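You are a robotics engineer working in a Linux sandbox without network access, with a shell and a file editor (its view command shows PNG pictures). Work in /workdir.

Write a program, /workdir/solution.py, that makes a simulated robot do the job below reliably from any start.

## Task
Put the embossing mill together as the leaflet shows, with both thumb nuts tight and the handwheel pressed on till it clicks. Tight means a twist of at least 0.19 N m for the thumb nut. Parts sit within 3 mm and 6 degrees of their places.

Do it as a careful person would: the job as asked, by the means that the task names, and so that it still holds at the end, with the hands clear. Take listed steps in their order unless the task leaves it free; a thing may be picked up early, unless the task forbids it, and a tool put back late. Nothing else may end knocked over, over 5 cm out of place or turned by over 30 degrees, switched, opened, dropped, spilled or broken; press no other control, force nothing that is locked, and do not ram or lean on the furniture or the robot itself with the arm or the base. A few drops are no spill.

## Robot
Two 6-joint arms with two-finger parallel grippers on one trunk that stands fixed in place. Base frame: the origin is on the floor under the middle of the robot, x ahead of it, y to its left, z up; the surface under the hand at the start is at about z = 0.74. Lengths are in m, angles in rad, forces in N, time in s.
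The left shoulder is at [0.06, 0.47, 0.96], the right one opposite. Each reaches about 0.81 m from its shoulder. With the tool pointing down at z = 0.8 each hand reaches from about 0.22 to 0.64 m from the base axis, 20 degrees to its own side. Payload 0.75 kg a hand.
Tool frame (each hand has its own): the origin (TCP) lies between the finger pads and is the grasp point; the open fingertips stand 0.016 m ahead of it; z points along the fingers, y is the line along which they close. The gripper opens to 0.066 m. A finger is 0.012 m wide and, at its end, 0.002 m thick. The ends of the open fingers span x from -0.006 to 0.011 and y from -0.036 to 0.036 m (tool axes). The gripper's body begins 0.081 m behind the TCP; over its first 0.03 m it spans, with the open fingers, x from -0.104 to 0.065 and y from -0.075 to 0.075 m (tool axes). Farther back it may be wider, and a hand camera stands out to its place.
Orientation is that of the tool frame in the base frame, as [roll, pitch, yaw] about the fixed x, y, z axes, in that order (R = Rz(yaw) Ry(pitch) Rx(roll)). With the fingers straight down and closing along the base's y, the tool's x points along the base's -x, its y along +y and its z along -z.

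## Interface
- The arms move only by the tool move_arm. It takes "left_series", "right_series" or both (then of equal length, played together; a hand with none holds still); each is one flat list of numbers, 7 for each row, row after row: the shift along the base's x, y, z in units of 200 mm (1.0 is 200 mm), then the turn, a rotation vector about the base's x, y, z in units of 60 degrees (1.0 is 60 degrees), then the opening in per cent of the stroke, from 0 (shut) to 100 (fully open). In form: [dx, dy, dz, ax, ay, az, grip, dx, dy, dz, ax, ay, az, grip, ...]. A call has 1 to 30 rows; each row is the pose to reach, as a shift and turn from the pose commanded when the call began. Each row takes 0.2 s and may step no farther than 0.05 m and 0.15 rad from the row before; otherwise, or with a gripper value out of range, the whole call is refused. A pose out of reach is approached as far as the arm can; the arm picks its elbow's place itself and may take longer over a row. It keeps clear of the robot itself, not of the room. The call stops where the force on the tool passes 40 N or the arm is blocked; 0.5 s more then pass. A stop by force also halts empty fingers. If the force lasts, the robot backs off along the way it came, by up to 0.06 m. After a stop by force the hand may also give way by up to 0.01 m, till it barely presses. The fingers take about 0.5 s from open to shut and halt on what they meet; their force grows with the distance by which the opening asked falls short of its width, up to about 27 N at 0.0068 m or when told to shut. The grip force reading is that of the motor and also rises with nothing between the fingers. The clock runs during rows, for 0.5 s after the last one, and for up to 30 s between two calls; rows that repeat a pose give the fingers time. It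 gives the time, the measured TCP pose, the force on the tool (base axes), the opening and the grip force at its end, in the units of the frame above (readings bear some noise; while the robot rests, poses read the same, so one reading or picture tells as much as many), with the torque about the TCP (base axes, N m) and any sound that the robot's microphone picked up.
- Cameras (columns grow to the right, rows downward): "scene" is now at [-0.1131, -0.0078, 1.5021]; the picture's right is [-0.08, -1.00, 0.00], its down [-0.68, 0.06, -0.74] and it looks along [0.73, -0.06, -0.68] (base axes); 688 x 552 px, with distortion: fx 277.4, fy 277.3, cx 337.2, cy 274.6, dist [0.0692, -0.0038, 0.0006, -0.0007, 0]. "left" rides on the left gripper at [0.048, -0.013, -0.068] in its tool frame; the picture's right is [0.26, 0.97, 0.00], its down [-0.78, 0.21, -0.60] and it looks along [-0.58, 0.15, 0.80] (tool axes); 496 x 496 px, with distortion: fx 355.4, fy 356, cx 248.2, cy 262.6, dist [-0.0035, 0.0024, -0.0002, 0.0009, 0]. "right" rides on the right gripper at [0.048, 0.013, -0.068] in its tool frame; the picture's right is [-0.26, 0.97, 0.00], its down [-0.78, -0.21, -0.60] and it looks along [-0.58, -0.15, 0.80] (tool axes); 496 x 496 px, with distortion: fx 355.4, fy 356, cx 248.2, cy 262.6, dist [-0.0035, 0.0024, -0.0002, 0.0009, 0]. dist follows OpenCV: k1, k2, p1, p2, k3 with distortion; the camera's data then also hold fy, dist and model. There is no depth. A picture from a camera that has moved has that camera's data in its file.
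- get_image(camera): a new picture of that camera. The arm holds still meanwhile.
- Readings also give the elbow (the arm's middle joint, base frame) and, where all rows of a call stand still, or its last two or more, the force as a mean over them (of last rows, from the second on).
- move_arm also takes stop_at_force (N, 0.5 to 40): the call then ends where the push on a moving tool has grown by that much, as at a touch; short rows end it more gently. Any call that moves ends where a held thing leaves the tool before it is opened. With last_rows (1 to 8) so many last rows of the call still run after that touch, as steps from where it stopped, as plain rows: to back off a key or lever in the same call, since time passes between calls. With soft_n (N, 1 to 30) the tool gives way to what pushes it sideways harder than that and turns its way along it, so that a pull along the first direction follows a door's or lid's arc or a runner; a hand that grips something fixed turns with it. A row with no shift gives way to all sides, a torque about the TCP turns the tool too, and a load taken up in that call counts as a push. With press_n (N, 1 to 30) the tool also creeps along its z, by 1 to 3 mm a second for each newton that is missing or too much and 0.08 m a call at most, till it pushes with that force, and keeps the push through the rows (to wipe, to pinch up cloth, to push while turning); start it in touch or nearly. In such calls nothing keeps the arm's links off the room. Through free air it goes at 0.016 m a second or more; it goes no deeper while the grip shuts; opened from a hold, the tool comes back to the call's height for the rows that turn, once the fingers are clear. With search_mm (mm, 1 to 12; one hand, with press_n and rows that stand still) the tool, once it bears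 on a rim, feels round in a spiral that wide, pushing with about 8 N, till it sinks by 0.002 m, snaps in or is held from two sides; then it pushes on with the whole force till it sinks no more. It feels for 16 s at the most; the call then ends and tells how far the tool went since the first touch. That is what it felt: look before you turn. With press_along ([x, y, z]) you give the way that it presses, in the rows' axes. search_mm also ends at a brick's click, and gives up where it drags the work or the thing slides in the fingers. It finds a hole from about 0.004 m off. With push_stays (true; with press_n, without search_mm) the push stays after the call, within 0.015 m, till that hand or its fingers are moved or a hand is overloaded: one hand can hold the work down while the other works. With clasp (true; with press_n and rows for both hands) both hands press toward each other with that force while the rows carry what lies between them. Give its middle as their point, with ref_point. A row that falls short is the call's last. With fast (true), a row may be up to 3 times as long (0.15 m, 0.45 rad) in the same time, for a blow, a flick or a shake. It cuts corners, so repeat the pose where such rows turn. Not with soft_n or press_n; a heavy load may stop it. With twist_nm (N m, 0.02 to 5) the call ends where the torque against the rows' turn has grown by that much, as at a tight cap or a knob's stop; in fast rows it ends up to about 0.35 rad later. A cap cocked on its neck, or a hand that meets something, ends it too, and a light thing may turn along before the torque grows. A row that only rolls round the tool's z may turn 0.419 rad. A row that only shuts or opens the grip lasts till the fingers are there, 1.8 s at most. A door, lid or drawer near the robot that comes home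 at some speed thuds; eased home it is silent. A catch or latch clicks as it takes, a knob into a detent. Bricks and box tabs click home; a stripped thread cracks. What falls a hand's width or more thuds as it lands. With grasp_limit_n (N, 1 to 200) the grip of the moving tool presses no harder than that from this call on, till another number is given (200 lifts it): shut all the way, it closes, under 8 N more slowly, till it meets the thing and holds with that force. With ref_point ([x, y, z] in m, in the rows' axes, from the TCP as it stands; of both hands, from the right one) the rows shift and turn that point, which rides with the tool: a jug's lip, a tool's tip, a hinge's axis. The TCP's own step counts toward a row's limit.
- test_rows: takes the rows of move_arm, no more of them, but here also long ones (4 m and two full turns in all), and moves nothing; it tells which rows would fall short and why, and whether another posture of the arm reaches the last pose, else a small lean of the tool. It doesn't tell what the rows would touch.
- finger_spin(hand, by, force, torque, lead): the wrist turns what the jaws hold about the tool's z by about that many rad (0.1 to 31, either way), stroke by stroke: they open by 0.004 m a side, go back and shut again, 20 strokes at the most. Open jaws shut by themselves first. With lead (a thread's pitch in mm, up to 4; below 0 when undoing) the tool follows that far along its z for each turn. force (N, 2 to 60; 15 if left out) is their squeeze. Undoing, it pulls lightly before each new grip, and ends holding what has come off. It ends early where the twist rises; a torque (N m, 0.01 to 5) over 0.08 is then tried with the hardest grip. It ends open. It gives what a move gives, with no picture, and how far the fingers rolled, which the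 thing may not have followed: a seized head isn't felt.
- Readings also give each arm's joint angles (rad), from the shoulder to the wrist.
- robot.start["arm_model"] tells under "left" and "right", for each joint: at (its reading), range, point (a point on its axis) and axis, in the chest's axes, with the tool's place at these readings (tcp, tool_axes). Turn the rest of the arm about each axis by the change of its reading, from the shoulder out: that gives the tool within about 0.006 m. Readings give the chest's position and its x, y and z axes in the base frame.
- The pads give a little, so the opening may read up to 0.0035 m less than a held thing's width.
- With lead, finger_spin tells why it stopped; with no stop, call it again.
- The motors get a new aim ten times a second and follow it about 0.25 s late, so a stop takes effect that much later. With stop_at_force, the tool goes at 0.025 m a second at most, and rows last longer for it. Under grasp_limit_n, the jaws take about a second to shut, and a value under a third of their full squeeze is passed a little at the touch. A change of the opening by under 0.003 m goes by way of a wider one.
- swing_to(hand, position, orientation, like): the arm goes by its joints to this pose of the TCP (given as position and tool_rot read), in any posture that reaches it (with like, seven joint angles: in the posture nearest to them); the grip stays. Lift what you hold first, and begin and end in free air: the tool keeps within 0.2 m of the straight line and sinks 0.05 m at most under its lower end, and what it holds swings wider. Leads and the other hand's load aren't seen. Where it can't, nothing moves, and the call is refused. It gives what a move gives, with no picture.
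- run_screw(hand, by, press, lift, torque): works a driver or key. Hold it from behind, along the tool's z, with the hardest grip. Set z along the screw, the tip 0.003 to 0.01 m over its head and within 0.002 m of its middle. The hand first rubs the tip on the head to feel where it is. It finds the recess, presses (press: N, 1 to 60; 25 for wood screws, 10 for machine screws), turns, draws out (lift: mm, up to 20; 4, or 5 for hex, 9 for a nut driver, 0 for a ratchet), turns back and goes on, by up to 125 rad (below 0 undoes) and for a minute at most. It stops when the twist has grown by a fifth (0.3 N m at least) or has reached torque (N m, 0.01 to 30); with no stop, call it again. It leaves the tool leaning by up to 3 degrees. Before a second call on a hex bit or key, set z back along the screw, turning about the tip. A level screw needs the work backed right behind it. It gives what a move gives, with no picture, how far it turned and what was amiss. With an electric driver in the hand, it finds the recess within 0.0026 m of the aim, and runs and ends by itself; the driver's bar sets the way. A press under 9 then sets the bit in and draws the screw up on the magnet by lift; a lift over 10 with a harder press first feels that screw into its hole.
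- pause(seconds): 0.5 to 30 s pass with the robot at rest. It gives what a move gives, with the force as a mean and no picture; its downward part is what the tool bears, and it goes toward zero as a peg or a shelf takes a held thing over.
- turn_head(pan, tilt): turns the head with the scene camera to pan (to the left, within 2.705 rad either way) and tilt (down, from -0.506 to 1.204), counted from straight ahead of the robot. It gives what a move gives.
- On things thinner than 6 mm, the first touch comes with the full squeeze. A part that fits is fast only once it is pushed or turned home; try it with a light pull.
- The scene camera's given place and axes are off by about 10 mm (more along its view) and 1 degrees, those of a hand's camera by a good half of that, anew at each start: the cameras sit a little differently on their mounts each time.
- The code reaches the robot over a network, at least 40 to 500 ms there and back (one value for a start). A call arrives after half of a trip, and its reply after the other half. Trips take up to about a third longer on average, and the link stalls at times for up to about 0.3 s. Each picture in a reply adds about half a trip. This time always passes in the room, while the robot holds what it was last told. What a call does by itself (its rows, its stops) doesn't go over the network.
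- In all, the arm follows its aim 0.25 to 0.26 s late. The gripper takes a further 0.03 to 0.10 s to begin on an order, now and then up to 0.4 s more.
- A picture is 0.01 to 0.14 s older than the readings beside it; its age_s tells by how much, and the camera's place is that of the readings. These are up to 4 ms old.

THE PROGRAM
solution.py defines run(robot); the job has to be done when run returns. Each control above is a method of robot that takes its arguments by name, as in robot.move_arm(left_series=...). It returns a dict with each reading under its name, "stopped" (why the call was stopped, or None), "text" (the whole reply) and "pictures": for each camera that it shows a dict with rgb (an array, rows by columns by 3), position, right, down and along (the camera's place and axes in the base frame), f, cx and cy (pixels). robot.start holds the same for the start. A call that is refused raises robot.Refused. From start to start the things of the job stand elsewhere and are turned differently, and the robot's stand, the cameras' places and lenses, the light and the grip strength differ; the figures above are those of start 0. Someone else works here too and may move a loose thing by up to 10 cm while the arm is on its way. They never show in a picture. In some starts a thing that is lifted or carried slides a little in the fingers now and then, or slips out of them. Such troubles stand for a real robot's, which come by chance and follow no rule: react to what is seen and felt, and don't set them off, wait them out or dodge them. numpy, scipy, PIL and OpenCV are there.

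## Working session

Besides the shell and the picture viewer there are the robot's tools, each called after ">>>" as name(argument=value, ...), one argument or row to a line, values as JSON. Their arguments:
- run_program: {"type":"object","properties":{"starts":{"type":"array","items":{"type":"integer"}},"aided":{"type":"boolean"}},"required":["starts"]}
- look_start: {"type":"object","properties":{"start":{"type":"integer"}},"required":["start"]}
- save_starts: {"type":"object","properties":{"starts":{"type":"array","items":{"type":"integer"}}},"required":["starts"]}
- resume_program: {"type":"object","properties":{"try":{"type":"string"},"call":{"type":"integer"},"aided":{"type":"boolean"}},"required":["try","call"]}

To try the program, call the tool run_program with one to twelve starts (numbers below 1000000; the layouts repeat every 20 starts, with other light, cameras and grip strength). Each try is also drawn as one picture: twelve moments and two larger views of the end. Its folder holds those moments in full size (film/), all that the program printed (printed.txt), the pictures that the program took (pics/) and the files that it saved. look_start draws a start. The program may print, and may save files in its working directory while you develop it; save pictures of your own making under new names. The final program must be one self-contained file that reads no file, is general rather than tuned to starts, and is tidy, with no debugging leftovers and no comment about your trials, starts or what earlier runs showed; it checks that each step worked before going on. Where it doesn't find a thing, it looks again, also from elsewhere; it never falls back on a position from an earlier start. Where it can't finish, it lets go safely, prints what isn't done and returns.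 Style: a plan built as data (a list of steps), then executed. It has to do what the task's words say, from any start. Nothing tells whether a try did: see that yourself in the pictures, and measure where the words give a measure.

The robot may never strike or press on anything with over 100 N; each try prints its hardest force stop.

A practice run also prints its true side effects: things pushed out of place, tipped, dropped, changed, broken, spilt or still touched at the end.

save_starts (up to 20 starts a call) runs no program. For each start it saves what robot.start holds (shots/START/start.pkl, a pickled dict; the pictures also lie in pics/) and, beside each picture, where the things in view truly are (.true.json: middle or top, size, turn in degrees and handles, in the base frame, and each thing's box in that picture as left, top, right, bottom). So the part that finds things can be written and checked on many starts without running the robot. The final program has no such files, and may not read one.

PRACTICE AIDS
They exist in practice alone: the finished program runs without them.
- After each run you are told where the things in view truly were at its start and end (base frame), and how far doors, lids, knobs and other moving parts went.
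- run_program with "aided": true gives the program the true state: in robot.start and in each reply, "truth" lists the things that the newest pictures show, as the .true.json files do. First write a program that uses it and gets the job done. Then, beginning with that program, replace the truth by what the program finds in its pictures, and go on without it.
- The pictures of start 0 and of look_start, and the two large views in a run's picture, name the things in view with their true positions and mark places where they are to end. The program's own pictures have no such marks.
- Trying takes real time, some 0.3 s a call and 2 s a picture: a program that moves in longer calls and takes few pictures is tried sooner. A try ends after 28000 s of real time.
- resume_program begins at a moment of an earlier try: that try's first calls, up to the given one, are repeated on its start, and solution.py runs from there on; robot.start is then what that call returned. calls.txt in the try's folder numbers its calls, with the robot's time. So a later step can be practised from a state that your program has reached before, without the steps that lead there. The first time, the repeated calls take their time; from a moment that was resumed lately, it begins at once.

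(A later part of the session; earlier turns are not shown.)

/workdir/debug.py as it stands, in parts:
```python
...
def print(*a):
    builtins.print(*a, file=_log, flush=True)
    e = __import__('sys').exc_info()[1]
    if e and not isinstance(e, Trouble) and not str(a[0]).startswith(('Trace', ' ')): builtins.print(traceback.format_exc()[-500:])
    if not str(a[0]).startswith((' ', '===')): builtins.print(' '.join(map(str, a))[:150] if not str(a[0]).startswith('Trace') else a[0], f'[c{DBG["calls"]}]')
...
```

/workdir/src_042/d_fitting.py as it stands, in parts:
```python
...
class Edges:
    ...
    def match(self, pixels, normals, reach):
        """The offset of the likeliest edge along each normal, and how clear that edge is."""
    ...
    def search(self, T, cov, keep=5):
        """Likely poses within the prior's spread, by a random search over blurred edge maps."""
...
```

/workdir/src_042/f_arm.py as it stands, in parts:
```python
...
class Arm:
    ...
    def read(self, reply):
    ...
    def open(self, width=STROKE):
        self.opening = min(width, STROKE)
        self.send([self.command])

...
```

```bash
cd /workdir; awk '/=== step 5/,/=== step 6/' runs/042_start38/log.txt | cut -c1-150 | grep -v "push \[" | grep -v "  mv [lr] " | head -120
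```

```text
=== step 5 brass roller: call 256, t 509.0, 559 s real, 58 s cpu
 pick brass roller at [608.86 202.93 762.04] by left cost 0.4 grip [ 3.4  0.  12. ] leans [20, 0]
  P48 left call 261 tool [586.57 199.22 833.64] w 66.2
    fit brass roller 0.71 e80 d[-6.14 -0.45  0.03 -0.04 -0.   -0.06] sd[0.17 0.27 0.41 0.46 0.7  0.21]
  P49 left call 263 tool [588.99 199.08 795.75] w 66.2
    fit brass roller 0.71 e77 d[-0.77  0.56  0.77 -0.21 -0.   -0.18] sd[0.11 0.09 0.21 0.24 0.7  0.15]
   shut 31.6 27.2
  P50 left call 273 tool [593.81 203.82 904.83] w 31.6
    fit brass roller 0.80 e73 d[ 0.05  0.06 -0.15  0.14  0.    0.22] sd[0.08 0.07 0.11 0.16 1.2  0.12]
    fit brass roller 0.80 e73 d[ 0.05  0.06 -0.15  0.15  0.    0.22] sd[0.08 0.07 0.12 0.16 1.2  0.12]
  P51 left call 275 tool [323.47 -23.4  879.32] w 31.6
    fit mill frame 0.67 e70 d[ 0.91 -0.01 -0.73 -0.06 -0.16 -0.25] sd[0.18 0.35 0.25 0.25 0.22 0.19]
    fit brass roller 0.76 e67 d[-0.03  0.03  0.2   0.26  0.1   0.04] sd[0.07 0.07 0.13 0.45 1.13 0.09]
    fit brass roller 0.76 e67 d[-0.04  0.04  0.23  0.29  0.11  0.05] sd[0.07 0.07 0.14 0.46 1.13 0.1 ]
   => along 56.16 (56.9) aside 5.83 off [ 5.47 -1.61 56.16  0.1  -0.68 -0.11]
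  P52 left call 278 tool [323.81 -18.58 857.99] w 31.6
    fit mill frame 0.63 e90 d[-0.29  0.42 -0.83 -0.07 -0.15 -0.09] sd[0.12 0.24 0.16 0.21 0.14 0.1 ]
    fit brass roller 0.81 e74 d[-0.   -0.01  0.01 -0.02 -0.01  0.01] sd[0.06 0.07 0.13 0.46 1.13 0.09]
    fit brass roller 0.81 e74 d[-0.   -0.01  0.01 -0.02 -0.01  0.01] sd[0.06 0.07 0.13 0.46 1.13 0.09]
   => along 34.97 (35.3) aside 1.68 off [ 1.54  0.5  34.97 -0.17 -0.27  0.15]
      push    at [ 2.09  0.94 33.79]
      push    at [-0.22  0.64 29.61]
      push    at [ 0.3   0.59 28.5 ]
      push    at [-0.1   0.42 27.01]
      push    at [ 0.42  0.68 26.21]
      push    at [-1.2   0.25 22.35]
   feel_in (29, 7) True in 6 steps, F [ 0.1 -2.5 -1.8]
  P53 left call 288 tool [323.04 -17.3  834.77] w 30.8
    fit mill frame 0.59 e91 d[ 0.18  0.08 -1.13  0.08 -0.05 -0.12] sd[0.1  0.23 0.15 0.22 0.14 0.11]
    fit brass roller 0.82 e74 d[-0.08  0.   -1.1   0.03  0.01 -0.07] sd[0.07 0.07 0.14 0.45 1.13 0.09]
    fit brass roller 0.83 e75 d[-0.05 -0.01 -1.19 -0.06 -0.02 -0.1 ] sd[0.07 0.07 0.14 0.45 1.13 0.09]
   => along 10.97 (11.1) aside 0.22 off [-0.18 -0.05 10.97 -0.17 -0.14  0.03]
      push    at [ 1.16  0.07 11.07]
      push    at [ 0.67 -0.06  8.96]
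      push    at [-0.89 -0.31  6.28]
      push    at [-0.75 -0.33  6.17]
      push    at [-0.28 -0.35  6.26]
      push    at [ 0.71 -0.25  6.17]
      push    at [ 1.39 -0.01  5.73]
      push    at [ 1.25 -0.26  3.64]
      push    at [1.08 0.35 2.23]
   feel_in (7, 7) True in 9 steps, F [ 1.1 -3.1  5.7]
      mv contact l c298 err [ 0.65 -0.91  4.81 -0.3  -0.42  0.06] F [-3.7, 6.3, 2.4] w 30.9
      push    at [1.17 0.36 2.28]
      push    at [1.32 0.43 2.17]
  P54 left call 301 tool [323.88 -18.49 825.99] w 30.9
    fit mill frame 0.58 e86 d[ 0.42 -0.14 -0.55 -0.04 -0.28  0.11] sd[0.09 0.17 0.14 0.16 0.11 0.1 ]
    fit brass roller 0.82 e74 d[ 0.08 -0.02 -0.09 -1.   -0.38 -0.16] sd[0.07 0.07 0.14 0.46 1.13 0.1 ]
    fit brass roller 0.82 e74 d[ 0.11 -0.03 -0.14 -1.1  -0.42 -0.2 ] sd[0.07 0.07 0.15 0.45 1.13 0.1 ]
   => along 1.49 (3.0) aside 1.65 off [ 1.29  0.44  1.49  0.13 -1.37 -0.2 ]
  P55 left call 306 tool [322.51 -17.87 869.16] w 66.0
    fit mill frame 0.67 e169 d[ 0.35 -0.13 -0.88  0.09 -0.19  0.12] sd[0.11 0.15 0.17 0.14 0.09 0.11]
    fit brass roller 0.69 e76 d[ 0.6  -0.4   0.78 -1.22 -0.46 -0.25] sd[0.18 0.3  0.41 0.76 1.42 0.16]
   inspect 2.3 (3.7) score 0.69 frame [322.3  -14.18] -69.5
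brass roller: the brass roller stands 3.7 mm off its seat
      mv contact l c307 err [-0.53  0.35  0.47 -0.25  0.1   0.11] F [2.4, -2.7, -2.0] w 66.0
  P56 right call 312 tool [ 239.88  -73.46 1029.41] w 65.8
    fit mill frame 0.58 e186 d[ 0.38  0.95  0.55 -0.04  0.13  0.15] sd[0.26 0.23 0.53 0.19 0.18 0.15]
   offsets [ 29.91  -1.17  13.67 -67.93 -66.42 -10.13] [ 26.71  -4.82  13.38 -54.67 -12.38 -12.59] [323.2  -13.26 -69.32]
 pick brass roller at [322.06 -14.3  813.39] by right cost 0.0 grip [-3.4  0.  12. ] leans [0, 0]
  P57 right call 315 tool [320.16  -9.01 885.73] w 65.8
    fit brass roller 0.76 e93 d[ 0.88 -0.56 -1.03 -0.38 -0.14 -0.09] sd[0.09 0.13 0.41 0.49 0.67 0.18]
  P58 right call 317 tool [321.21 -11.27 849.35] w 65.8
    fit brass roller 0.79 e99 d[-0.17 -1.39  1.77 -0.27 -0.1  -0.1 ] sd[0.06 0.1  0.25 0.37 0.66 0.12]
   shut 31.2 26.9
  P59 right call 327 tool [319.72 -13.43 909.07] w 31.2
    fit brass roller 0.64 e62 d[-0.68  1.92  0.27  0.01 -0.01 -0.27] sd[0.07 0.07 0.16 0.45 1.13 0.13]
    fit brass roller 0.59 e54 d[-0.96  2.71  0.03 -0.56 -0.23 -0.34] sd[0.07 0.09 0.18 0.46 1.13 0.13]
  P60 right call 329 tool [322.68  -7.73 877.09] w 31.2
    fit mill frame 0.68 e92 d[-1.28 -0.42  0.5   0.23 -0.   -0.04] sd[0.14 0.3  0.22 0.24 0.16 0.14]
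    fit brass roller 0.63 e60 d[-0.06  0.04  0.   -0.08 -0.03  0.04] sd[0.07 0.06 0.16 0.47 1.12 0.13]
    fit brass roller 0.63 e60 d[-0.06  0.04  0.   -0.09 -0.03  0.04] sd[0.07 0.07 0.16 0.48 1.12 0.13]
   => along 52.18 (52.5) aside 4.48 off [-2.76  3.18 52.18  0.68  0.3   0.32]
  P61 right call 331 tool [320.79 -11.2  860.99] w 31.2
    fit mill frame 0.62 e107 d[-0.29 -0.1   0.33  0.32  0.01  0.04] sd[0.1  0.22 0.18 0.15 0.1  0.11]
    fit brass roller 0.74 e79 d[ 0.02 -0.01  0.03  0.01  0.   -0.02] sd[0.06 0.06 0.15 0.47 1.12 0.1 ]
    fit brass roller 0.74 e79 d[ 0.02 -0.01  0.03  0.01  0.   -0.02] sd[0.06 0.06 0.16 0.47 1.12 0.1 ]
   => along 36.31 (36.5) aside 0.65 off [-0.37  0.46 36.31  0.09 -0.13  0.07]
      push    at [ 0.18  0.1  34.13]
      push    at [-0.34  0.37 32.06]
      push    at [ 0.3  -0.   30.08]
      push    at [ 0.75 -0.61 28.48]
      push    at [ 1.16 -1.09 25.62]
      push    at [ 1.49 -1.63 19.58]
   feel_in (29, 7) True in 6 steps, F [-3.5 -5.4 -1.9]
  P62 right call 339 tool [320.79 -11.41 838.13] w 31.2
    fit mill frame 0.58 e102 d[ 0.04  0.19  0.31  0.25 -0.04  0.14] sd[0.1  0.2  0.15 0.15 0.08 0.1 ]
    fit brass roller 0.77 e85 d[ 0.01 -0.01  0.01  0.06  0.02  0.01] sd[0.05 0.06 0.15 0.46 1.13 0.09]
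    fit brass roller 0.77 e85 d[ 0.01 -0.01  0.01  0.06  0.02  0.01] sd[0.05 0.06 0.15 0.46 1.13 0.09]
   => along 13.48 (13.5) aside 0.64 off [-0.03  0.37 13.48  0.11  0.04 -0.25]
      push    at [-0.29  0.37 12.14]
      push    at [-0.17  0.59  9.57]
      push    at [ 0.37 -0.04  8.07]
      push    at [0.16 0.33 6.36]
      push    at [ 0.89 -0.86  2.79]
   feel_in (7, 7) True in 5 steps, F [ 0.8  1.4 -2. ]
      mv contact r c345 err [ 0.05 -0.03  3.12  0.21 -0.1  -0.11] F [-4.7, -7.2, 2.1] w 31.2
      push    at [-0.01  0.29  0.53]
      push    at [-0.07  0.4   0.54]
  P63 right call 348 tool [320.8  -11.34 825.19] w 31.2
    fit mill frame 0.57 e95 d[ 0.02  0.09  0.18  0.16 -0.08  0.03] sd[0.1  0.19 0.14 0.15 0.08 0.1 ]
    fit brass roller 0.76 e82 d[-0.03  0.01 -0.02  0.02  0.01  0.01] sd[0.05 0.06 0.15 0.46 1.12 0.1 ]
    fit brass roller 0.76 e82 d[-0.02  0.01 -0.03  0.02  0.01  0.01] sd[0.06 0.06 0.16 0.46 1.12 0.1 ]
   => along 0.64 (1.0) aside 0.52 off [-0.08  0.45  0.64  0.21  0.3  -0.03]
  P64 right call 353 tool [321.49 -11.92 868.93] w 66.0
    fit mill frame 0.63 e157 d[ 0.03  0.14  0.    0.23 -0.08 -0.23] sd[0.09 0.16 0.18 0.11 0.09 0.11]
    fit brass roller 0.77 e101 d[ 0.41  0.1  -0.14  0.11  0.04  0.11] sd[0.07 0.11 0.32 0.64 1.41 0.13]
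   inspect 0.5 (0.6) score 0.77 frame [321.63 -14.2 ] -69.4
=== step 6 pressure block far from the handwheel: call 353, t 653.5, 702 s real, 74 s cpu
```

```bash
cd /workdir; awk '/=== step 4/,/=== step 5/' runs/042_start35/log.txt | cut -c1-150 | grep -v "push" | grep -v "  mv [lr] " | head -70
```

```text
=== step 4 bearing by the handwheel: call 202, t 378.6, 460 s real, 55 s cpu
 pick bronze bearing at [ 494.33 -283.26  760.25] by right cost 0.5 grip [  0.  -14.7  34. ] leans [0, 0]
  P41 right call 206 tool [ 509.86 -282.94  843.53] w 65.6
    fit bronze bearing 0.60 e61 d[-2.36 -0.49  1.46  0.13 -0.13  0.26] sd[0.28 0.28 1.08 0.61 0.48 0.45]
  P42 right call 208 tool [ 508.03 -283.83  807.52] w 65.6
    fit bronze bearing 0.63 e64 d[ 0.09 -0.15  0.86  0.13 -0.21 -0.2 ] sd[0.23 0.24 0.53 0.54 0.42 0.37]
   shut 19.900000000000002 32.9
   reply move_arm [] stopped in row 7 (right hand): the held thing left the tool; the commanded pose is now the measured one
bearing by the handwheel: the right arm: stopped in row 7 (right hand): the held thing left the tool; the commanded pose is now the measured one
      mv contact r c218 err [-0.77 -0.15 -2.79 -0.29  0.47  0.09] F [3.7, 0.7, -1.2] w 8.0
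  P43 right call 222 tool [ 260.91  -88.67 1035.57] w 66.0
    fit mill frame 0.59 e188 d[-2.85  1.16 -1.18 -0.24  0.02  0.04] sd[0.23 0.24 0.55 0.2  0.17 0.14]
   offsets [-15.61  -2.2   -0.1   26.7   24.3   -4.62] [ -2.98  -9.08  20.14   4.58 -13.87 -56.65] [323.02 -16.25 -63.34]
  P44 right call 224 tool [ 426.5  -300.95  981.2 ] w 66.0
  P45 right call 226 tool [ 455.07 -283.32  907.6 ] w 66.0
  P46 right call 228 tool [ 511.37 -318.01  908.16] w 66.0
  P47 right call 231 tool [ 495.11 -228.86  908.  ] w 66.0
   fit_all 0.67
   examine bronze bearing True at [ 503.13 -274.44  762.45] up [-0.01  1.   -0.  ]
   loose 9 calls [('bronze bearing', 503, -274, 762, -89)]
 pick bronze bearing at [ 503.13 -274.44  762.45] by right cost 14.4 grip [ 0.   17.91 30.05] leans [45, 38]
  P48 right call 236 tool [ 447.46 -274.42  825.62] w 66.0
    fit bronze bearing 0.64 e46 d[-4.82 -5.52 -2.36 -0.16 -0.01 -0.13] sd[0.44 0.29 1.02 0.59 0.66 0.74]
  P49 right call 238 tool [ 463.5  -280.99  794.69] w 66.0
    fit bronze bearing 0.61 e48 d[-0.15 -0.12  0.38 -0.16 -0.03  0.12] sd[0.25 0.26 0.63 0.61 0.63 0.58]
   shut 19.7 33.1
  P50 right call 250 tool [ 482.31 -280.33  912.51] w 19.7
    fit bronze bearing 0.46 e21 d[-0.58 -0.04 -0.4  -0.08  0.62 -0.15] sd[0.15 0.29 0.47 0.94 0.66 0.7 ]
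    fit bronze bearing 0.51 e27 d[-0.21 -0.03 -1.02  0.04  4.28 -0.27] sd[0.17 0.25 0.65 0.77 0.61 0.51]
    fit bronze bearing 0.52 e28 d[-0.31 -0.03 -1.07  0.03  4.73 -0.23] sd[0.19 0.24 0.67 0.72 0.68 0.5 ]
      mv contact r c255 err [ 0.05 -0.07  2.37 -0.08  0.07  0.19] F [-3.0, -2.3, 5.1] w 19.7
 pick bronze bearing at [ 330.35 -230.55  754.11] by right cost 1.0 grip [  0.  -14.7  34. ] leans [2, 0]
  P51 right call 262 tool [ 324.25 -220.36  836.22] w 65.7
    fit bronze bearing 0.54 e49 d[ 2.11  1.44 -0.83 -0.03 -0.27  0.18] sd[0.26 0.42 1.04 0.61 0.54 0.48]
  P52 right call 264 tool [ 326.12 -218.06  797.99] w 65.7
    fit bronze bearing 0.67 e68 d[-0.06 -0.65  0.65 -0.25 -0.23  0.05] sd[0.22 0.32 0.53 0.53 0.47 0.38]
   shut 19.7 33.1
  P53 right call 272 tool [ 324.05 -216.55  913.98] w 19.7
    fit bronze bearing 0.70 e69 d[ 0.39 -0.42  0.31 -0.41 -0.58  0.14] sd[0.14 0.17 0.29 0.36 0.37 0.32]
    fit bronze bearing 0.71 e70 d[ 0.43 -0.51  0.49 -0.43 -0.61  0.09] sd[0.14 0.18 0.34 0.38 0.36 0.3 ]
  P54 right call 274 tool [361.03 -58.45 886.18] w 19.7
    fit mill frame 0.57 e58 d[ 1.24 -2.89 -0.09  0.08  0.04 -0.19] sd[0.4  0.31 0.72 0.2  0.3  0.21]
    fit bronze bearing 0.67 e65 d[-0.23 -0.09  0.14 -0.08  0.37 -0.03] sd[0.19 0.15 0.29 0.38 0.4  0.3 ]
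    fit bronze bearing 0.69 e69 d[-0.6  -0.24  0.27 -0.43  1.12 -0.1 ] sd[0.23 0.14 0.32 0.36 0.49 0.29]
   => along 67.77 (67.9) aside 3.73 off [-3.73  0.09 67.77 -0.38  0.09  0.1 ]
  P55 right call 278 tool [362.74 -61.82 874.37] w 19.7
    fit mill frame 0.53 e49 d[-0.45  0.58 -0.19  0.22  0.19 -0.1 ] sd[0.34 0.2  0.64 0.14 0.23 0.18]
    fit bronze bearing 0.68 e66 d[-0.23 -0.14  0.1  -0.3   0.39  0.01] sd[0.24 0.13 0.29 0.34 0.47 0.29]
    fit bronze bearing 0.69 e68 d[-0.36 -0.19  0.08 -0.45  0.76 -0.  ] sd[0.21 0.13 0.33 0.34 0.46 0.29]
   => along 56.29 (56.4) aside 0.48 off [ 0.48  0.1  56.29 -0.57 -0.36  0.13]
   feel_in (51, 7) True in 10 steps, F [ 1.   1.6 -0.1]
      mv contact r c289 err [ 1.35 -1.31  3.04 -0.06 -0.14 -0.27] F [-0.9, -1.2, 11.0] w 19.7
  P56 right call 292 tool [363.41 -62.8  818.69] w 19.7
    fit mill frame 0.56 e39 d[ 0.84 -1.33  0.1   0.06  0.28 -0.22] sd[0.36 0.27 0.26 0.16 0.2  0.13]
    fit bronze bearing 0.52 e22 d[-0.04  0.02  0.1  -0.18  0.04 -0.32] sd[0.42 0.31 0.48 0.62 0.74 0.38]
    fit bronze bearing 0.54 e24 d[-0.41 -0.2   0.48 -0.47  0.52 -0.24] sd[0.34 0.24 0.63 0.55 0.68 0.36]
   => along 0.15 (0.2) aside 0.60 off [-0.09  0.57  0.15  0.15 -0.15 -0.36]
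  P57 right call 297 tool [361.52 -63.56 860.43] w 65.9
    fit mill frame 0.60 e64 d[-1.29  0.45  0.28  0.1   0.25  0.31] sd[0.31 0.21 0.52 0.12 0.16 0.17]
    fit bronze bearing 0.64 e39 d[-0.02 -0.   -0.28  0.24 -0.06 -0.14] sd[0.31 0.27 0.77 0.68 0.76 0.5 ]
   inspect -0.1 (-0.1) score 0.64 frame [323.78 -19.76] -63.5
=== step 5 brass roller: call 297, t 571.1, 649 s real, 95 s cpu
```

>>> run_program(
  starts=[45,46,47,48,49,50,51,52,53,55,56,57],
)

```text
start 45: the program ran to its end; ended at 1520 s after 1034 calls; force stops 0; side effects: none; picture: runs/043_start45/film.png
truly, at the start (base frame, m): mill frame middle [0.544, -0.046, 0.797], turned -72.0 degrees; rubber roller middle [0.672, 0.2, 0.764], turned 180.0 degrees; brass roller middle [0.602, 0.19, 0.764], turned 180.0 degrees; bronze bearing middle [0.497, -0.225, 0.762], turned -89.0 degrees; pressure block middle [0.498, -0.34, 0.76], turned -89.0 degrees; clamp bar middle [0.582, -0.229, 0.758], turned -89.0 degrees; feed table middle [0.505, 0.255, 0.758], turned -90.0 degrees; bronze bearing middle [0.498, -0.282, 0.762], turned -89.0 degrees; pressure block middle [0.499, -0.397, 0.76], turned -89.0 degrees; clamp bar middle [0.583, -0.284, 0.758], turned -89.0 degrees; feed table middle [0.505, 0.145, 0.758], turned -90.0 degrees; thumb nut middle [0.667, -0.229, 0.755], turned 91.0 degrees; thumb nut middle [0.668, -0.291, 0.755], turned 91.0 degrees; handwheel middle [0.623, -0.38, 0.774], turned 1.0 degrees; bearing board middle [0.583, -0.309, 0.749], turned -89.0 degrees
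truly, at the end (base frame, m): mill frame middle [0.343, -0.032, 0.797], turned -62.0 degrees; rubber roller middle [0.343, -0.032, 0.78], turned 28.0 degrees; brass roller middle [0.348, -0.04, 0.812], turned -151.0 degrees; pressure block middle [0.369, -0.08, 0.824], turned 118.0 degrees; clamp bar middle [0.369, -0.08, 0.84], turned 118.0 degrees; feed table middle [0.387, -0.008, 0.791], turned -61.0 degrees; bronze bearing middle [0.317, 0.017, 0.799], turned 118.0 degrees; pressure block middle [0.317, 0.017, 0.824], turned 118.0 degrees; clamp bar middle [0.317, 0.016, 0.84], turned 118.0 degrees; feed table middle [0.299, -0.056, 0.791], turned -62.0 degrees; thumb nut middle [0.388, -0.07, 0.852], turned -46.0 degrees; thumb nut middle [0.336, 0.027, 0.852], turned -47.0 degrees; handwheel middle [0.382, -0.101, 0.812], turned -151.0 degrees; bearing board middle [0.578, -0.312, 0.749], turned -89.0 degrees; roller board middle [0.579, 0.2, 0.747], turned -90.0 degrees
feed table by the dowels: the left arm: stopped in row 5 (left hand): the held thing left the tool; the commanded pose is now the measured one [c906]
The mill is put together. [c1034]
END 1034 calls, 154 pictures, 1456 s real, 200 s cpu [c1034]

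start 46: the program ran to its end; ended at 1571 s after 1060 calls; force stops 0; side effects: none; picture: runs/043_start46/film.png
truly, at the start (base frame, m): mill frame middle [0.586, -0.079, 0.797], turned -94.0 degrees; rubber roller middle [0.672, 0.2, 0.764], turned 180.0 degrees; brass roller middle [0.602, 0.19, 0.764], turned 180.0 degrees; bronze bearing middle [0.495, -0.225, 0.762], turned -90.0 degrees; pressure block middle [0.495, -0.34, 0.76], turned -90.0 degrees; clamp bar middle [0.58, -0.23, 0.758], turned -90.0 degrees; feed table middle [0.505, 0.255, 0.758], turned -90.0 degrees; bronze bearing middle [0.495, -0.282, 0.762], turned -90.0 degrees; pressure block middle [0.495, -0.397, 0.76], turned -90.0 degrees; clamp bar middle [0.58, -0.285, 0.758], turned -90.0 degrees; feed table middle [0.505, 0.145, 0.758], turned -90.0 degrees; thumb nut middle [0.665, -0.232, 0.755], turned 90.0 degrees; thumb nut middle [0.665, -0.294, 0.755], turned 90.0 degrees; handwheel middle [0.619, -0.381, 0.774], turned 0.0 degrees; bearing board middle [0.58, -0.31, 0.749], turned -90.0 degrees; roller board middle [0.58, 0.2, 0.747], turned -90.0 degrees
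truly, at the end (base frame, m): mill frame middle [0.314, -0.013, 0.797], turned -54.0 degrees; rubber roller middle [0.315, -0.013, 0.78], turned 36.0 degrees; brass roller middle [0.32, -0.02, 0.812], turned -145.0 degrees; bronze bearing middle [0.282, 0.032, 0.799], turned 126.0 degrees; pressure block middle [0.282, 0.032, 0.824], turned 126.0 degrees; clamp bar middle [0.346, -0.057, 0.84], turned 126.0 degrees; feed table middle [0.355, 0.017, 0.791], turned -54.0 degrees; pressure block middle [0.346, -0.057, 0.824], turned -54.0 degrees; clamp bar middle [0.283, 0.032, 0.84], turned 126.0 degrees; feed table middle [0.274, -0.042, 0.791], turned -54.0 degrees; thumb nut middle [0.364, -0.045, 0.852], turned -115.0 degrees; thumb nut middle [0.3, 0.045, 0.852], turned -37.0 degrees; handwheel middle [0.361, -0.077, 0.812], turned -145.0 degrees; bearing board middle [0.579, -0.312, 0.749], turned -90.0 degrees; roller board middle [0.575, 0.202, 0.747], turned -90.0 degrees
The mill is put together. [c1060]
END 1060 calls, 150 pictures, 1474 s real, 149 s cpu [c1060]

start 47: the program ran to its end; ended at 1449 s after 971 calls; force stops 0; side effects: none; picture: runs/043_start47/film.png
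truly, at the start (base frame, m): mill frame middle [0.554, -0.04, 0.797], turned -77.0 degrees; rubber roller middle [0.672, 0.2, 0.764], turned 180.0 degrees; brass roller middle [0.602, 0.19, 0.764], turned 180.0 degrees; bronze bearing middle [0.495, -0.225, 0.762], turned -90.0 degrees; pressure block middle [0.495, -0.34, 0.76], turned -90.0 degrees; clamp bar middle [0.58, -0.23, 0.758], turned -90.0 degrees; feed table middle [0.505, 0.255, 0.758], turned -90.0 degrees; bronze bearing middle [0.495, -0.282, 0.762], turned -90.0 degrees; pressure block middle [0.495, -0.397, 0.76], turned -90.0 degrees; clamp bar middle [0.58, -0.285, 0.758], turned -90.0 degrees; feed table middle [0.505, 0.145, 0.758], turned -90.0 degrees; thumb nut middle [0.665, -0.232, 0.755], turned 90.0 degrees; thumb nut middle [0.665, -0.294, 0.755], turned 90.0 degrees; handwheel middle [0.619, -0.381, 0.774], turned 0.0 degrees; bearing board middle [0.58, -0.31, 0.749], turned -90.0 degrees; roller board middle [0.58, 0.2, 0.747], turned -90.0 degrees
truly, at the end (base frame, m): mill frame middle [0.325, -0.019, 0.797], turned -68.0 degrees; rubber roller middle [0.325, -0.019, 0.78], turned 22.0 degrees; brass roller middle [0.329, -0.027, 0.812], turned -158.0 degrees; pressure block middle [0.305, 0.033, 0.824], turned 112.0 degrees; clamp bar middle [0.304, 0.032, 0.84], turned 112.0 degrees; feed table middle [0.278, -0.038, 0.791], turned 112.0 degrees; bronze bearing middle [0.305, 0.033, 0.799], turned 112.0 degrees; pressure block middle [0.345, -0.07, 0.824], turned 112.0 degrees; clamp bar middle [0.345, -0.069, 0.84], turned -68.0 degrees; feed table middle [0.371, -0.001, 0.791], turned 112.0 degrees; thumb nut middle [0.366, -0.062, 0.852], turned -57.0 degrees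; thumb nut middle [0.325, 0.04, 0.852], turned -41.0 degrees; handwheel middle [0.355, -0.092, 0.812], turned -158.0 degrees; bearing board middle [0.579, -0.31, 0.749], turned -90.0 degrees; roller board middle [0.576, 0.201, 0.747], turned -90.0 degrees
The mill is put together. [c971]
END 971 calls, 142 pictures, 1372 s real, 141 s cpu [c971]

start 48: the program ran to its end; ended at 1697 s after 1067 calls; force stops 0; side effects: none; picture: runs/043_start48/film.png
truly, at the start (base frame, m): mill frame middle [0.538, -0.04, 0.797], turned -82.0 degrees; rubber roller middle [0.677, 0.216, 0.764], turned -180.0 degrees; brass roller middle [0.607, 0.205, 0.764], turned -180.0 degrees; bronze bearing middle [0.495, -0.225, 0.762], turned -90.0 degrees; pressure block middle [0.495, -0.34, 0.76], turned -90.0 degrees; clamp bar middle [0.58, -0.23, 0.758], turned -90.0 degrees; feed table middle [0.509, 0.269, 0.758], turned -90.0 degrees; bronze bearing middle [0.495, -0.282, 0.762], turned -90.0 degrees; pressure block middle [0.495, -0.397, 0.76], turned -90.0 degrees; clamp bar middle [0.58, -0.285, 0.758], turned -90.0 degrees; feed table middle [0.51, 0.159, 0.758], turned -90.0 degrees; thumb nut middle [0.665, -0.232, 0.755], turned 90.0 degrees; thumb nut middle [0.665, -0.294, 0.755], turned 90.0 degrees; handwheel middle [0.619, -0.381, 0.774], turned 0.0 degrees; roller board middle [0.584, 0.215, 0.747], turned -90.0 degrees; bearing board middle [0.58, -0.31, 0.749], turned -90.0 degrees
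truly, at the end (base frame, m): mill frame middle [0.327, -0.009, 0.797], turned -65.0 degrees; rubber roller middle [0.327, -0.009, 0.78], turned 25.0 degrees; brass roller middle [0.331, -0.017, 0.812], turned -155.0 degrees; bronze bearing middle [0.35, -0.059, 0.799], turned 115.0 degrees; pressure block middle [0.35, -0.059, 0.824], turned 115.0 degrees; clamp bar middle [0.35, -0.059, 0.84], turned -65.0 degrees; feed table middle [0.372, 0.012, 0.791], turned -65.0 degrees; bronze bearing middle [0.303, 0.041, 0.799], turned 115.0 degrees; pressure block middle [0.303, 0.041, 0.824], turned 115.0 degrees; clamp bar middle [0.304, 0.041, 0.84], turned 115.0 degrees; feed table middle [0.281, -0.03, 0.791], turned -65.0 degrees; thumb nut middle [0.37, -0.05, 0.852], turned -50.0 degrees; thumb nut middle [0.323, 0.05, 0.852], turned 18.0 degrees; handwheel middle [0.361, -0.08, 0.812], turned -155.0 degrees; bearing board middle [0.579, -0.31, 0.749], turned -90.0 degrees; roller board middle [0.582, 0.216, 0.747], turned -89.0 degrees
clamp bar by the handwheel: the clamp bar has slid too far in the fingers [c488]
The mill is put together. [c1067]
END 1067 calls, 154 pictures, 1491 s real, 159 s cpu [c1067]

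start 49: the program ran to its end; ended at 1766 s after 994 calls; force stops 0; side effects: none; picture: runs/043_start49/film.png
truly, at the start (base frame, m): mill frame middle [0.589, -0.038, 0.797], turned -91.0 degrees; rubber roller middle [0.677, 0.228, 0.764], turned 179.0 degrees; brass roller middle [0.607, 0.22, 0.764], turned 179.0 degrees; bronze bearing middle [0.495, -0.225, 0.762], turned -90.0 degrees; pressure block middle [0.495, -0.34, 0.76], turned -90.0 degrees; clamp bar middle [0.58, -0.23, 0.758], turned -90.0 degrees; feed table middle [0.511, 0.286, 0.758], turned -91.0 degrees; bronze bearing middle [0.495, -0.282, 0.762], turned -90.0 degrees; pressure block middle [0.495, -0.397, 0.76], turned -90.0 degrees; clamp bar middle [0.58, -0.285, 0.758], turned -90.0 degrees; feed table middle [0.509, 0.176, 0.758], turned -91.0 degrees; thumb nut middle [0.665, -0.232, 0.755], turned 90.0 degrees; thumb nut middle [0.665, -0.294, 0.755], turned 90.0 degrees; handwheel middle [0.619, -0.381, 0.774], turned 0.0 degrees; bearing board middle [0.58, -0.31, 0.749], turned -90.0 degrees
truly, at the end (base frame, m): mill frame middle [0.32, -0.014, 0.797], turned -69.0 degrees; rubber roller middle [0.32, -0.014, 0.78], turned 21.0 degrees; brass roller middle [0.324, -0.022, 0.812], turned -159.0 degrees; bronze bearing middle [0.34, -0.065, 0.799], turned 111.0 degrees; pressure block middle [0.34, -0.065, 0.824], turned 111.0 degrees; clamp bar middle [0.34, -0.064, 0.84], turned 112.0 degrees; feed table middle [0.366, 0.004, 0.791], turned -69.0 degrees; bronze bearing middle [0.3, 0.038, 0.799], turned 111.0 degrees; pressure block middle [0.3, 0.038, 0.824], turned 111.0 degrees; clamp bar middle [0.3, 0.038, 0.84], turned 112.0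 degrees; feed table middle [0.273, -0.032, 0.791], turned -68.0 degrees; thumb nut middle [0.36, -0.057, 0.852], turned -138.0 degrees; thumb nut middle [0.32, 0.045, 0.852], turned -51.0 degrees; handwheel middle [0.349, -0.087, 0.812], turned -159.0 degrees; bearing board middle [0.58, -0.31, 0.749], turned -90.0 degrees; roller board middle [0.582, 0.231, 0.747], turned -91.0 degrees
The mill is put together. [c994]
END 994 calls, 152 pictures, 1468 s real, 148 s cpu [c994]

start 50: the program ran to its end; ended at 1817 s after 979 calls; force stops 0; side effects: none; picture: runs/043_start50/film.png
truly, at the start (base frame, m): mill frame middle [0.537, -0.068, 0.797], turned -105.0 degrees; rubber roller middle [0.677, 0.197, 0.764], turned 179.0 degrees; brass roller middle [0.606, 0.188, 0.764], turned 179.0 degrees; bronze bearing middle [0.495, -0.225, 0.762], turned -90.0 degrees; pressure block middle [0.495, -0.34, 0.76], turned -90.0 degrees; clamp bar middle [0.58, -0.23, 0.758], turned -90.0 degrees; feed table middle [0.51, 0.254, 0.758], turned -91.0 degrees; bronze bearing middle [0.495, -0.282, 0.762], turned -90.0 degrees; pressure block middle [0.495, -0.397, 0.76], turned -90.0 degrees; clamp bar middle [0.58, -0.285, 0.758], turned -90.0 degrees; feed table middle [0.509, 0.144, 0.758], turned -91.0 degrees; thumb nut middle [0.665, -0.232, 0.755], turned 90.0 degrees; thumb nut middle [0.665, -0.294, 0.755], turned 90.0 degrees; handwheel middle [0.619, -0.381, 0.774], turned 0.0 degrees; bearing board middle [0.58, -0.31, 0.749], turned -90.0 degrees; roller board middle [0.584, 0.198, 0.747], turned -91.0 degrees
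truly, at the end (base frame, m): mill frame middle [0.313, -0.011, 0.797], turned -57.0 degrees; rubber roller middle [0.313, -0.011, 0.78], turned 33.0 degrees; brass roller middle [0.319, -0.019, 0.812], turned -147.0 degrees; pressure block middle [0.343, -0.057, 0.824], turned 123.0 degrees; clamp bar middle [0.343, -0.057, 0.84], turned 123.0 degrees; feed table middle [0.271, -0.038, 0.791], turned 123.0 degrees; bronze bearing middle [0.283, 0.035, 0.799], turned 123.0 degrees; pressure block middle [0.283, 0.036, 0.824], turned 123.0 degrees; clamp bar middle [0.283, 0.036, 0.84], turned 123.0 degrees; feed table middle [0.355, 0.016, 0.791], turned 123.0 degrees; thumb nut middle [0.361, -0.045, 0.852], turned -127.0 degrees; thumb nut middle [0.301, 0.047, 0.852], turned -173.0 degrees; handwheel middle [0.357, -0.077, 0.812], turned -147.0 degrees; bearing board middle [0.579, -0.311, 0.749], turned -90.0 degrees; roller board middle [0.582, 0.199, 0.747], turned -91.0 degrees
The mill is put together. [c979]
END 979 calls, 143 pictures, 1508 s real, 152 s cpu [c979]

start 51: the program ran to its end; ended at 1483 s after 942 calls; force stops 0; side effects: none; picture: runs/043_start51/film.png
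truly, at the start (base frame, m): mill frame middle [0.583, -0.081, 0.797], turned -95.0 degrees; rubber roller middle [0.672, 0.2, 0.764], turned 180.0 degrees; brass roller middle [0.602, 0.19, 0.764], turned 180.0 degrees; bronze bearing middle [0.495, -0.225, 0.762], turned -90.0 degrees; pressure block middle [0.495, -0.34, 0.76], turned -90.0 degrees; clamp bar middle [0.58, -0.23, 0.758], turned -90.0 degrees; feed table middle [0.505, 0.255, 0.758], turned -90.0 degrees; bronze bearing middle [0.495, -0.282, 0.762], turned -90.0 degrees; pressure block middle [0.495, -0.397, 0.76], turned -90.0 degrees; clamp bar middle [0.58, -0.285, 0.758], turned -90.0 degrees; feed table middle [0.505, 0.145, 0.758], turned -90.0 degrees; thumb nut middle [0.665, -0.232, 0.755], turned 90.0 degrees; thumb nut middle [0.665, -0.294, 0.755], turned 90.0 degrees; handwheel middle [0.619, -0.381, 0.774], turned 0.0 degrees; bearing board middle [0.58, -0.31, 0.749], turned -90.0 degrees
truly, at the end (base frame, m): mill frame middle [0.325, -0.015, 0.797], turned -55.0 degrees; rubber roller middle [0.326, -0.016, 0.78], turned 35.0 degrees; brass roller middle [0.331, -0.023, 0.812], turned -145.0 degrees; bronze bearing middle [0.293, 0.03, 0.799], turned 125.0 degrees; pressure block middle [0.293, 0.03, 0.824], turned 125.0 degrees; clamp bar middle [0.357, -0.06, 0.84], turned 125.0 degrees; feed table middle [0.366, 0.014, 0.791], turned -55.0 degrees; bronze bearing middle [0.357, -0.06, 0.799], turned -55.0 degrees; pressure block middle [0.357, -0.06, 0.824], turned -55.0 degrees; clamp bar middle [0.294, 0.03, 0.84], turned 125.0 degrees; feed table middle [0.284, -0.045, 0.791], turned -54.0 degrees; thumb nut middle [0.375, -0.048, 0.852], turned -156.0 degrees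; thumb nut middle [0.311, 0.042, 0.852], turned -42.0 degrees; handwheel middle [0.371, -0.08, 0.812], turned -145.0 degrees; bearing board middle [0.576, -0.312, 0.749], turned -90.0 degrees; roller board middle [0.576, 0.201, 0.747], turned -90.0 degrees
The mill is put together. [c942]
END 942 calls, 147 pictures, 1380 s real, 142 s cpu [c942]

start 52: the program ran to its end; ended at 1397 s after 973 calls; force stops 0; side effects: none; picture: runs/043_start52/film.png
truly, at the start (base frame, m): mill frame middle [0.557, -0.056, 0.797], turned -88.0 degrees; rubber roller middle [0.675, 0.193, 0.764], turned 179.0 degrees; brass roller middle [0.605, 0.184, 0.764], turned 179.0 degrees; bronze bearing middle [0.495, -0.225, 0.762], turned -90.0 degrees; pressure block middle [0.495, -0.34, 0.76], turned -90.0 degrees; clamp bar middle [0.58, -0.23, 0.758], turned -90.0 degrees; feed table middle [0.509, 0.25, 0.758], turned -91.0 degrees; bronze bearing middle [0.495, -0.282, 0.762], turned -90.0 degrees; pressure block middle [0.495, -0.397, 0.76], turned -90.0 degrees; clamp bar middle [0.58, -0.285, 0.758], turned -90.0 degrees; feed table middle [0.507, 0.141, 0.758], turned -91.0 degrees; thumb nut middle [0.665, -0.232, 0.755], turned 90.0 degrees; thumb nut middle [0.665, -0.294, 0.755], turned 90.0 degrees; handwheel middle [0.619, -0.381, 0.774], turned 0.0 degrees; bearing board middle [0.58, -0.31, 0.749], turned -90.0 degrees; roller board middle [0.583, 0.194, 0.747], turned -91.0 degrees
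truly, at the end (base frame, m): mill frame middle [0.321, -0.019, 0.797], turned -64.0 degrees; rubber roller middle [0.321, -0.019, 0.78], turned 26.0 degrees; brass roller middle [0.325, -0.028, 0.812], turned -154.0 degrees; bronze bearing middle [0.345, -0.069, 0.799], turned -64.0 degrees; pressure block middle [0.297, 0.03, 0.824], turned 116.0 degrees; clamp bar middle [0.345, -0.068, 0.84], turned 116.0 degrees; feed table middle [0.276, -0.042, 0.791], turned 116.0 degrees; bronze bearing middle [0.297, 0.03, 0.799], turned 116.0 degrees; pressure block middle [0.345, -0.069, 0.824], turned 116.0 degrees; clamp bar middle [0.296, 0.029, 0.84], turned 116.0 degrees; feed table middle [0.366, 0.002, 0.791], turned 116.0 degrees; thumb nut middle [0.365, -0.059, 0.852], turned 15.0 degrees; thumb nut middle [0.316, 0.04, 0.852], turned -45.0 degrees; handwheel middle [0.356, -0.09, 0.812], turned -154.0 degrees; bearing board middle [0.577, -0.313, 0.749], turned -90.0 degrees; roller board middle [0.582, 0.195, 0.747], turned -91.0 degrees
The mill is put together. [c973]
END 973 calls, 147 pictures, 1322 s real, 146 s cpu [c973]

start 53: the program ran to its end; ended at 1840 s after 1068 calls; force stops 0; side effects: none; picture: runs/043_start53/film.png
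truly, at the start (base frame, m): mill frame middle [0.594, -0.064, 0.797], turned -96.0 degrees; rubber roller middle [0.675, 0.188, 0.764], turned 179.0 degrees; brass roller middle [0.605, 0.178, 0.764], turned 179.0 degrees; bronze bearing middle [0.495, -0.225, 0.762], turned -90.0 degrees; pressure block middle [0.495, -0.34, 0.76], turned -90.0 degrees; clamp bar middle [0.58, -0.23, 0.758], turned -90.0 degrees; feed table middle [0.508, 0.244, 0.758], turned -91.0 degrees; bronze bearing middle [0.495, -0.282, 0.762], turned -90.0 degrees; pressure block middle [0.495, -0.397, 0.76], turned -90.0 degrees; clamp bar middle [0.58, -0.285, 0.758], turned -90.0 degrees; feed table middle [0.507, 0.134, 0.758], turned -91.0 degrees; thumb nut middle [0.665, -0.232, 0.755], turned 90.0 degrees; thumb nut middle [0.665, -0.294, 0.755], turned 90.0 degrees; handwheel middle [0.619, -0.381, 0.774], turned 0.0 degrees; bearing board middle [0.58, -0.31, 0.749], turned -90.0 degrees; roller board middle [0.583, 0.189, 0.747], turned -91.0 degrees
truly, at the end (base frame, m): mill frame middle [0.322, -0.018, 0.797], turned -65.0 degrees; rubber roller middle [0.322, -0.018, 0.78], turned 25.0 degrees; brass roller middle [0.326, -0.027, 0.812], turned -155.0 degrees; bronze bearing middle [0.299, 0.032, 0.799], turned 115.0 degrees; pressure block middle [0.299, 0.032, 0.824], turned 114.0 degrees; clamp bar middle [0.345, -0.068, 0.84], turned 114.0 degrees; feed table middle [0.368, 0.002, 0.791], turned -66.0 degrees; bronze bearing middle [0.345, -0.068, 0.799], turned -65.0 degrees; pressure block middle [0.345, -0.068, 0.824], turned 114.0 degrees; clamp bar middle [0.299, 0.032, 0.84], turned 115.0 degrees; feed table middle [0.277, -0.039, 0.791], turned -65.0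 degrees; thumb nut middle [0.365, -0.059, 0.852], turned -136.0 degrees; thumb nut middle [0.319, 0.041, 0.852], turned 37.0 degrees; handwheel middle [0.356, -0.09, 0.812], turned -155.0 degrees; bearing board middle [0.58, -0.31, 0.749], turned -90.0 degrees; roller board middle [0.577, 0.19, 0.747], turned -90.0 degrees
brass roller: the brass roller stands 3.0 mm off its seat [c316]
The mill is put together. [c1068]
END 1068 calls, 156 pictures, 1601 s real, 149 s cpu [c1068]

start 55: the program ran to its end; ended at 1408 s after 974 calls; force stops 0; side effects: none; picture: runs/043_start55/film.png
truly, at the start (base frame, m): mill frame middle [0.533, -0.055, 0.797], turned -92.0 degrees; rubber roller middle [0.672, 0.2, 0.764], turned 180.0 degrees; brass roller middle [0.602, 0.19, 0.764], turned 180.0 degrees; bronze bearing middle [0.495, -0.225, 0.762], turned -90.0 degrees; pressure block middle [0.495, -0.34, 0.76], turned -90.0 degrees; clamp bar middle [0.58, -0.23, 0.758], turned -90.0 degrees; feed table middle [0.505, 0.255, 0.758], turned -90.0 degrees; bronze bearing middle [0.495, -0.282, 0.762], turned -90.0 degrees; pressure block middle [0.495, -0.397, 0.76], turned -90.0 degrees; clamp bar middle [0.58, -0.285, 0.758], turned -90.0 degrees; feed table middle [0.505, 0.145, 0.758], turned -90.0 degrees; thumb nut middle [0.665, -0.232, 0.755], turned 90.0 degrees; thumb nut middle [0.665, -0.294, 0.755], turned 90.0 degrees; handwheel middle [0.619, -0.381, 0.774], turned 0.0 degrees; roller board middle [0.58, 0.2, 0.747], turned -90.0 degrees; bearing board middle [0.58, -0.31, 0.749], turned -90.0 degrees
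truly, at the end (base frame, m): mill frame middle [0.324, -0.019, 0.797], turned -64.0 degrees; rubber roller middle [0.324, -0.019, 0.78], turned 26.0 degrees; brass roller middle [0.328, -0.028, 0.812], turned -154.0 degrees; pressure block middle [0.3, 0.031, 0.824], turned 116.0 degrees; clamp bar middle [0.348, -0.068, 0.84], turned 116.0 degrees; feed table middle [0.369, 0.002, 0.791], turned -64.0 degrees; bronze bearing middle [0.3, 0.031, 0.799], turned 116.0 degrees; pressure block middle [0.348, -0.068, 0.824], turned 116.0 degrees; clamp bar middle [0.3, 0.031, 0.84], turned 116.0 degrees; feed table middle [0.279, -0.041, 0.791], turned -64.0 degrees; thumb nut middle [0.368, -0.059, 0.852], turned -55.0 degrees; thumb nut middle [0.32, 0.04, 0.852], turned -46.0 degrees; handwheel middle [0.358, -0.09, 0.812], turned -154.0 degrees; bearing board middle [0.577, -0.312, 0.749], turned -90.0 degrees; roller board middle [0.578, 0.201, 0.747], turned -90.0 degrees
The mill is put together. [c974]
END 974 calls, 142 pictures, 1326 s real, 143 s cpu [c974]

start 56: the program ran to its end; ended at 1686 s after 1049 calls; force stops 0; side effects: none; picture: runs/043_start56/film.png
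truly, at the start (base frame, m): mill frame middle [0.575, -0.043, 0.797], turned -81.0 degrees; rubber roller middle [0.672, 0.2, 0.764], turned 180.0 degrees; brass roller middle [0.602, 0.19, 0.764], turned 180.0 degrees; bronze bearing middle [0.495, -0.225, 0.762], turned -90.0 degrees; pressure block middle [0.495, -0.34, 0.76], turned -90.0 degrees; clamp bar middle [0.58, -0.23, 0.758], turned -90.0 degrees; feed table middle [0.505, 0.255, 0.758], turned -90.0 degrees; bronze bearing middle [0.495, -0.282, 0.762], turned -90.0 degrees; pressure block middle [0.495, -0.397, 0.76], turned -90.0 degrees; clamp bar middle [0.58, -0.285, 0.758], turned -90.0 degrees; feed table middle [0.505, 0.145, 0.758], turned -90.0 degrees; thumb nut middle [0.665, -0.232, 0.755], turned 90.0 degrees; thumb nut middle [0.665, -0.294, 0.755], turned 90.0 degrees; handwheel middle [0.619, -0.381, 0.774], turned 0.0 degrees; bearing board middle [0.58, -0.31, 0.749], turned -90.0 degrees; roller board middle [0.58, 0.2, 0.747], turned -90.0 degrees
truly, at the end (base frame, m): mill frame middle [0.314, -0.023, 0.797], turned -70.0 degrees; rubber roller middle [0.314, -0.023, 0.78], turned 20.0 degrees; brass roller middle [0.317, -0.032, 0.812], turned -161.0 degrees; bronze bearing middle [0.296, 0.029, 0.799], turned 110.0 degrees; pressure block middle [0.296, 0.029, 0.824], turned 110.0 degrees; clamp bar middle [0.332, -0.075, 0.84], turned 109.0 degrees; feed table middle [0.267, -0.04, 0.791], turned 110.0 degrees; pressure block middle [0.332, -0.075, 0.824], turned 110.0 degrees; clamp bar middle [0.296, 0.028, 0.84], turned 109.0 degrees; feed table middle [0.361, -0.006, 0.791], turned 110.0 degrees; thumb nut middle [0.353, -0.068, 0.852], turned -142.0 degrees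; thumb nut middle [0.316, 0.036, 0.852], turned -51.0 degrees; handwheel middle [0.34, -0.098, 0.812], turned -161.0 degrees; bearing board middle [0.578, -0.31, 0.749], turned -90.0 degrees; roller board middle [0.577, 0.201, 0.747], turned -90.0 degrees
The mill is put together. [c1049]
END 1049 calls, 150 pictures, 1468 s real, 145 s cpu [c1049]

start 57: the program ran to its end; ended at 1592 s after 1083 calls; force stops 0; side effects: none; picture: runs/043_start57/film.png
truly, at the start (base frame, m): mill frame middle [0.561, -0.047, 0.797], turned -75.0 degrees; rubber roller middle [0.672, 0.2, 0.764], turned -180.0 degrees; brass roller middle [0.602, 0.19, 0.764], turned -180.0 degrees; bronze bearing middle [0.497, -0.225, 0.762], turned -88.0 degrees; pressure block middle [0.501, -0.34, 0.76], turned -88.0 degrees; clamp bar middle [0.583, -0.227, 0.758], turned -88.0 degrees; feed table middle [0.505, 0.255, 0.758], turned -90.0 degrees; bronze bearing middle [0.499, -0.282, 0.762], turned -88.0 degrees; pressure block middle [0.502, -0.397, 0.76], turned -88.0 degrees; clamp bar middle [0.584, -0.282, 0.758], turned -88.0 degrees; feed table middle [0.505, 0.145, 0.758], turned -90.0 degrees; thumb nut middle [0.668, -0.227, 0.755], turned 92.0 degrees; thumb nut middle [0.669, -0.289, 0.755], turned 92.0 degrees; handwheel middle [0.625, -0.378, 0.774], turned 1.0 degrees; roller board middle [0.58, 0.2, 0.747], turned -90.0 degrees
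truly, at the end (base frame, m): mill frame middle [0.325, -0.015, 0.797], turned -64.0 degrees; rubber roller middle [0.325, -0.015, 0.78], turned 26.0 degrees; brass roller middle [0.33, -0.023, 0.812], turned -154.0 degrees; bronze bearing middle [0.301, 0.035, 0.799], turned 116.0 degrees; pressure block middle [0.301, 0.035, 0.824], turned 116.0 degrees; clamp bar middle [0.35, -0.064, 0.84], turned 117.0 degrees; feed table middle [0.28, -0.037, 0.791], turned 116.0 degrees; pressure block middle [0.349, -0.064, 0.824], turned 117.0 degrees; clamp bar middle [0.301, 0.035, 0.84], turned 117.0 degrees; feed table middle [0.37, 0.007, 0.791], turned 116.0 degrees; thumb nut middle [0.369, -0.054, 0.852], turned -42.0 degrees; thumb nut middle [0.32, 0.044, 0.852], turned -161.0 degrees; handwheel middle [0.361, -0.085, 0.812], turned -154.0 degrees; bearing board middle [0.582, -0.308, 0.749], turned -88.0 degrees; roller board middle [0.578, 0.201, 0.747], turned -90.0 degrees
clamp bar by the handwheel: the clamp bar has slid too far in the fingers [c492]
The mill is put together. [c1083]
END 1083 calls, 158 pictures, 1448 s real, 152 s cpu [c1083]
```

```bash
cd /workdir; cat > t47.py <<'E'
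import glob,re,sys,pickle,numpy as np,collections
for d in sorted(x for a in sys.argv[1:] for x in glob.glob(f'runs/{a}*')):
    txt=open(d+'/log.txt').read(); step=None; heard=[]; tw={}
    for l in txt.split('\n'):
        if m:=re.match(r'=== step (\d+)',l): step=int(m[1])
        if 'heard' in l: heard.append(f'{step}:'+re.search(r"heard[^']*",l)[0][6:40])
        if m:=re.match(r'      roll c\d+ q6 \S+ twist (\S+)',l): tw[step]=m[1]
    D=pickle.load(open(d+'/dbg.pkl','rb')); F=max(np.linalg.norm(x[4]) for x in D['log'])
    print(d[5:],'last twist',list(tw.values()),'Fmax %.0f'%F,dict(collections.Counter(heard)))
E
python3 t47.py 042 043
```

```text
042_start35 last twist ['0.31', '0.32'] Fmax 21 {'14: snap': 1}
042_start36 last twist ['0.34', '0.32'] Fmax 23 {'14: snap': 1}
042_start37 last twist ['0.33', '0.32'] Fmax 20 {'14: snap': 1}
042_start38 last twist ['0.31', '0.38'] Fmax 19 {'14: snap': 1}
042_start39 last twist ['0.34', '0.33'] Fmax 23 {'14: snap': 1}
042_start40 last twist ['0.30', '0.31'] Fmax 22 {'14: snap': 1}
042_start42 last twist ['0.38', '0.34'] Fmax 25 {'14: snap': 1}
042_start44 last twist ['0.31', '0.33'] Fmax 20 {'14: snap': 1}
043_start45 last twist ['0.39', '0.31'] Fmax 21 {'14: snap': 1}
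043_start46 last twist ['0.37', '0.37'] Fmax 22 {'14: snap': 1}
043_start47 last twist ['0.32', '0.44'] Fmax 17 {'14: snap': 1}
043_start48 last twist ['0.33', '0.36'] Fmax 28 {'14: snap': 1}
043_start49 last twist ['0.35', '0.33'] Fmax 20 {'14: snap': 1}
043_start50 last twist ['0.32', '0.34'] Fmax 21 {'14: snap': 1}
043_start51 last twist ['0.44', '0.34'] Fmax 21 {'14: snap': 1}
043_start52 last twist ['0.33', '0.32'] Fmax 18 {'14: snap': 1}
043_start53 last twist ['0.35', '0.39'] Fmax 17 {'14: snap': 1}
043_start55 last twist ['0.31', '0.31'] Fmax 19 {'14: snap': 1}
043_start56 last twist ['0.31', '0.36'] Fmax 22 {'14: snap': 1}
043_start57 last twist ['0.35', '0.31'] Fmax 25 {'14: snap': 1}
```

```bash
cd /workdir; head -5 runs/043_start57/calls.txt | cut -c1-200; tail -5 runs/043_start57/calls.txt | cut -c1-200; grep -c . runs/043_start57/calls.txt; grep -i -m3 "heard\|click\|snap" runs/043_start57/calls.txt | cut -c1-300; ls runs/043_start57/pics | tail -3; ls runs/043_start57/film
```

```text
1 1.0 s move_arm
2 1.8 s swing_to
3 5.0 s move_arm
4 5.8 s move_arm
5 5.9 s get_image
1079 1583.6 s get_image
1080 1586.0 s move_arm
1081 1586.9 s swing_to
1082 1587.7 s move_arm
1083 1592.5 s move_arm
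1083
986_right.png
996_right.json
996_right.png
00_0s.png
01_40s.png
02_124s.png
03_176s.png
04_251s.png
05_391s.png
06_538s.png
07_821s.png
08_959s.png
09_1121s.png
10_1379s.png
11_1592s.png
```

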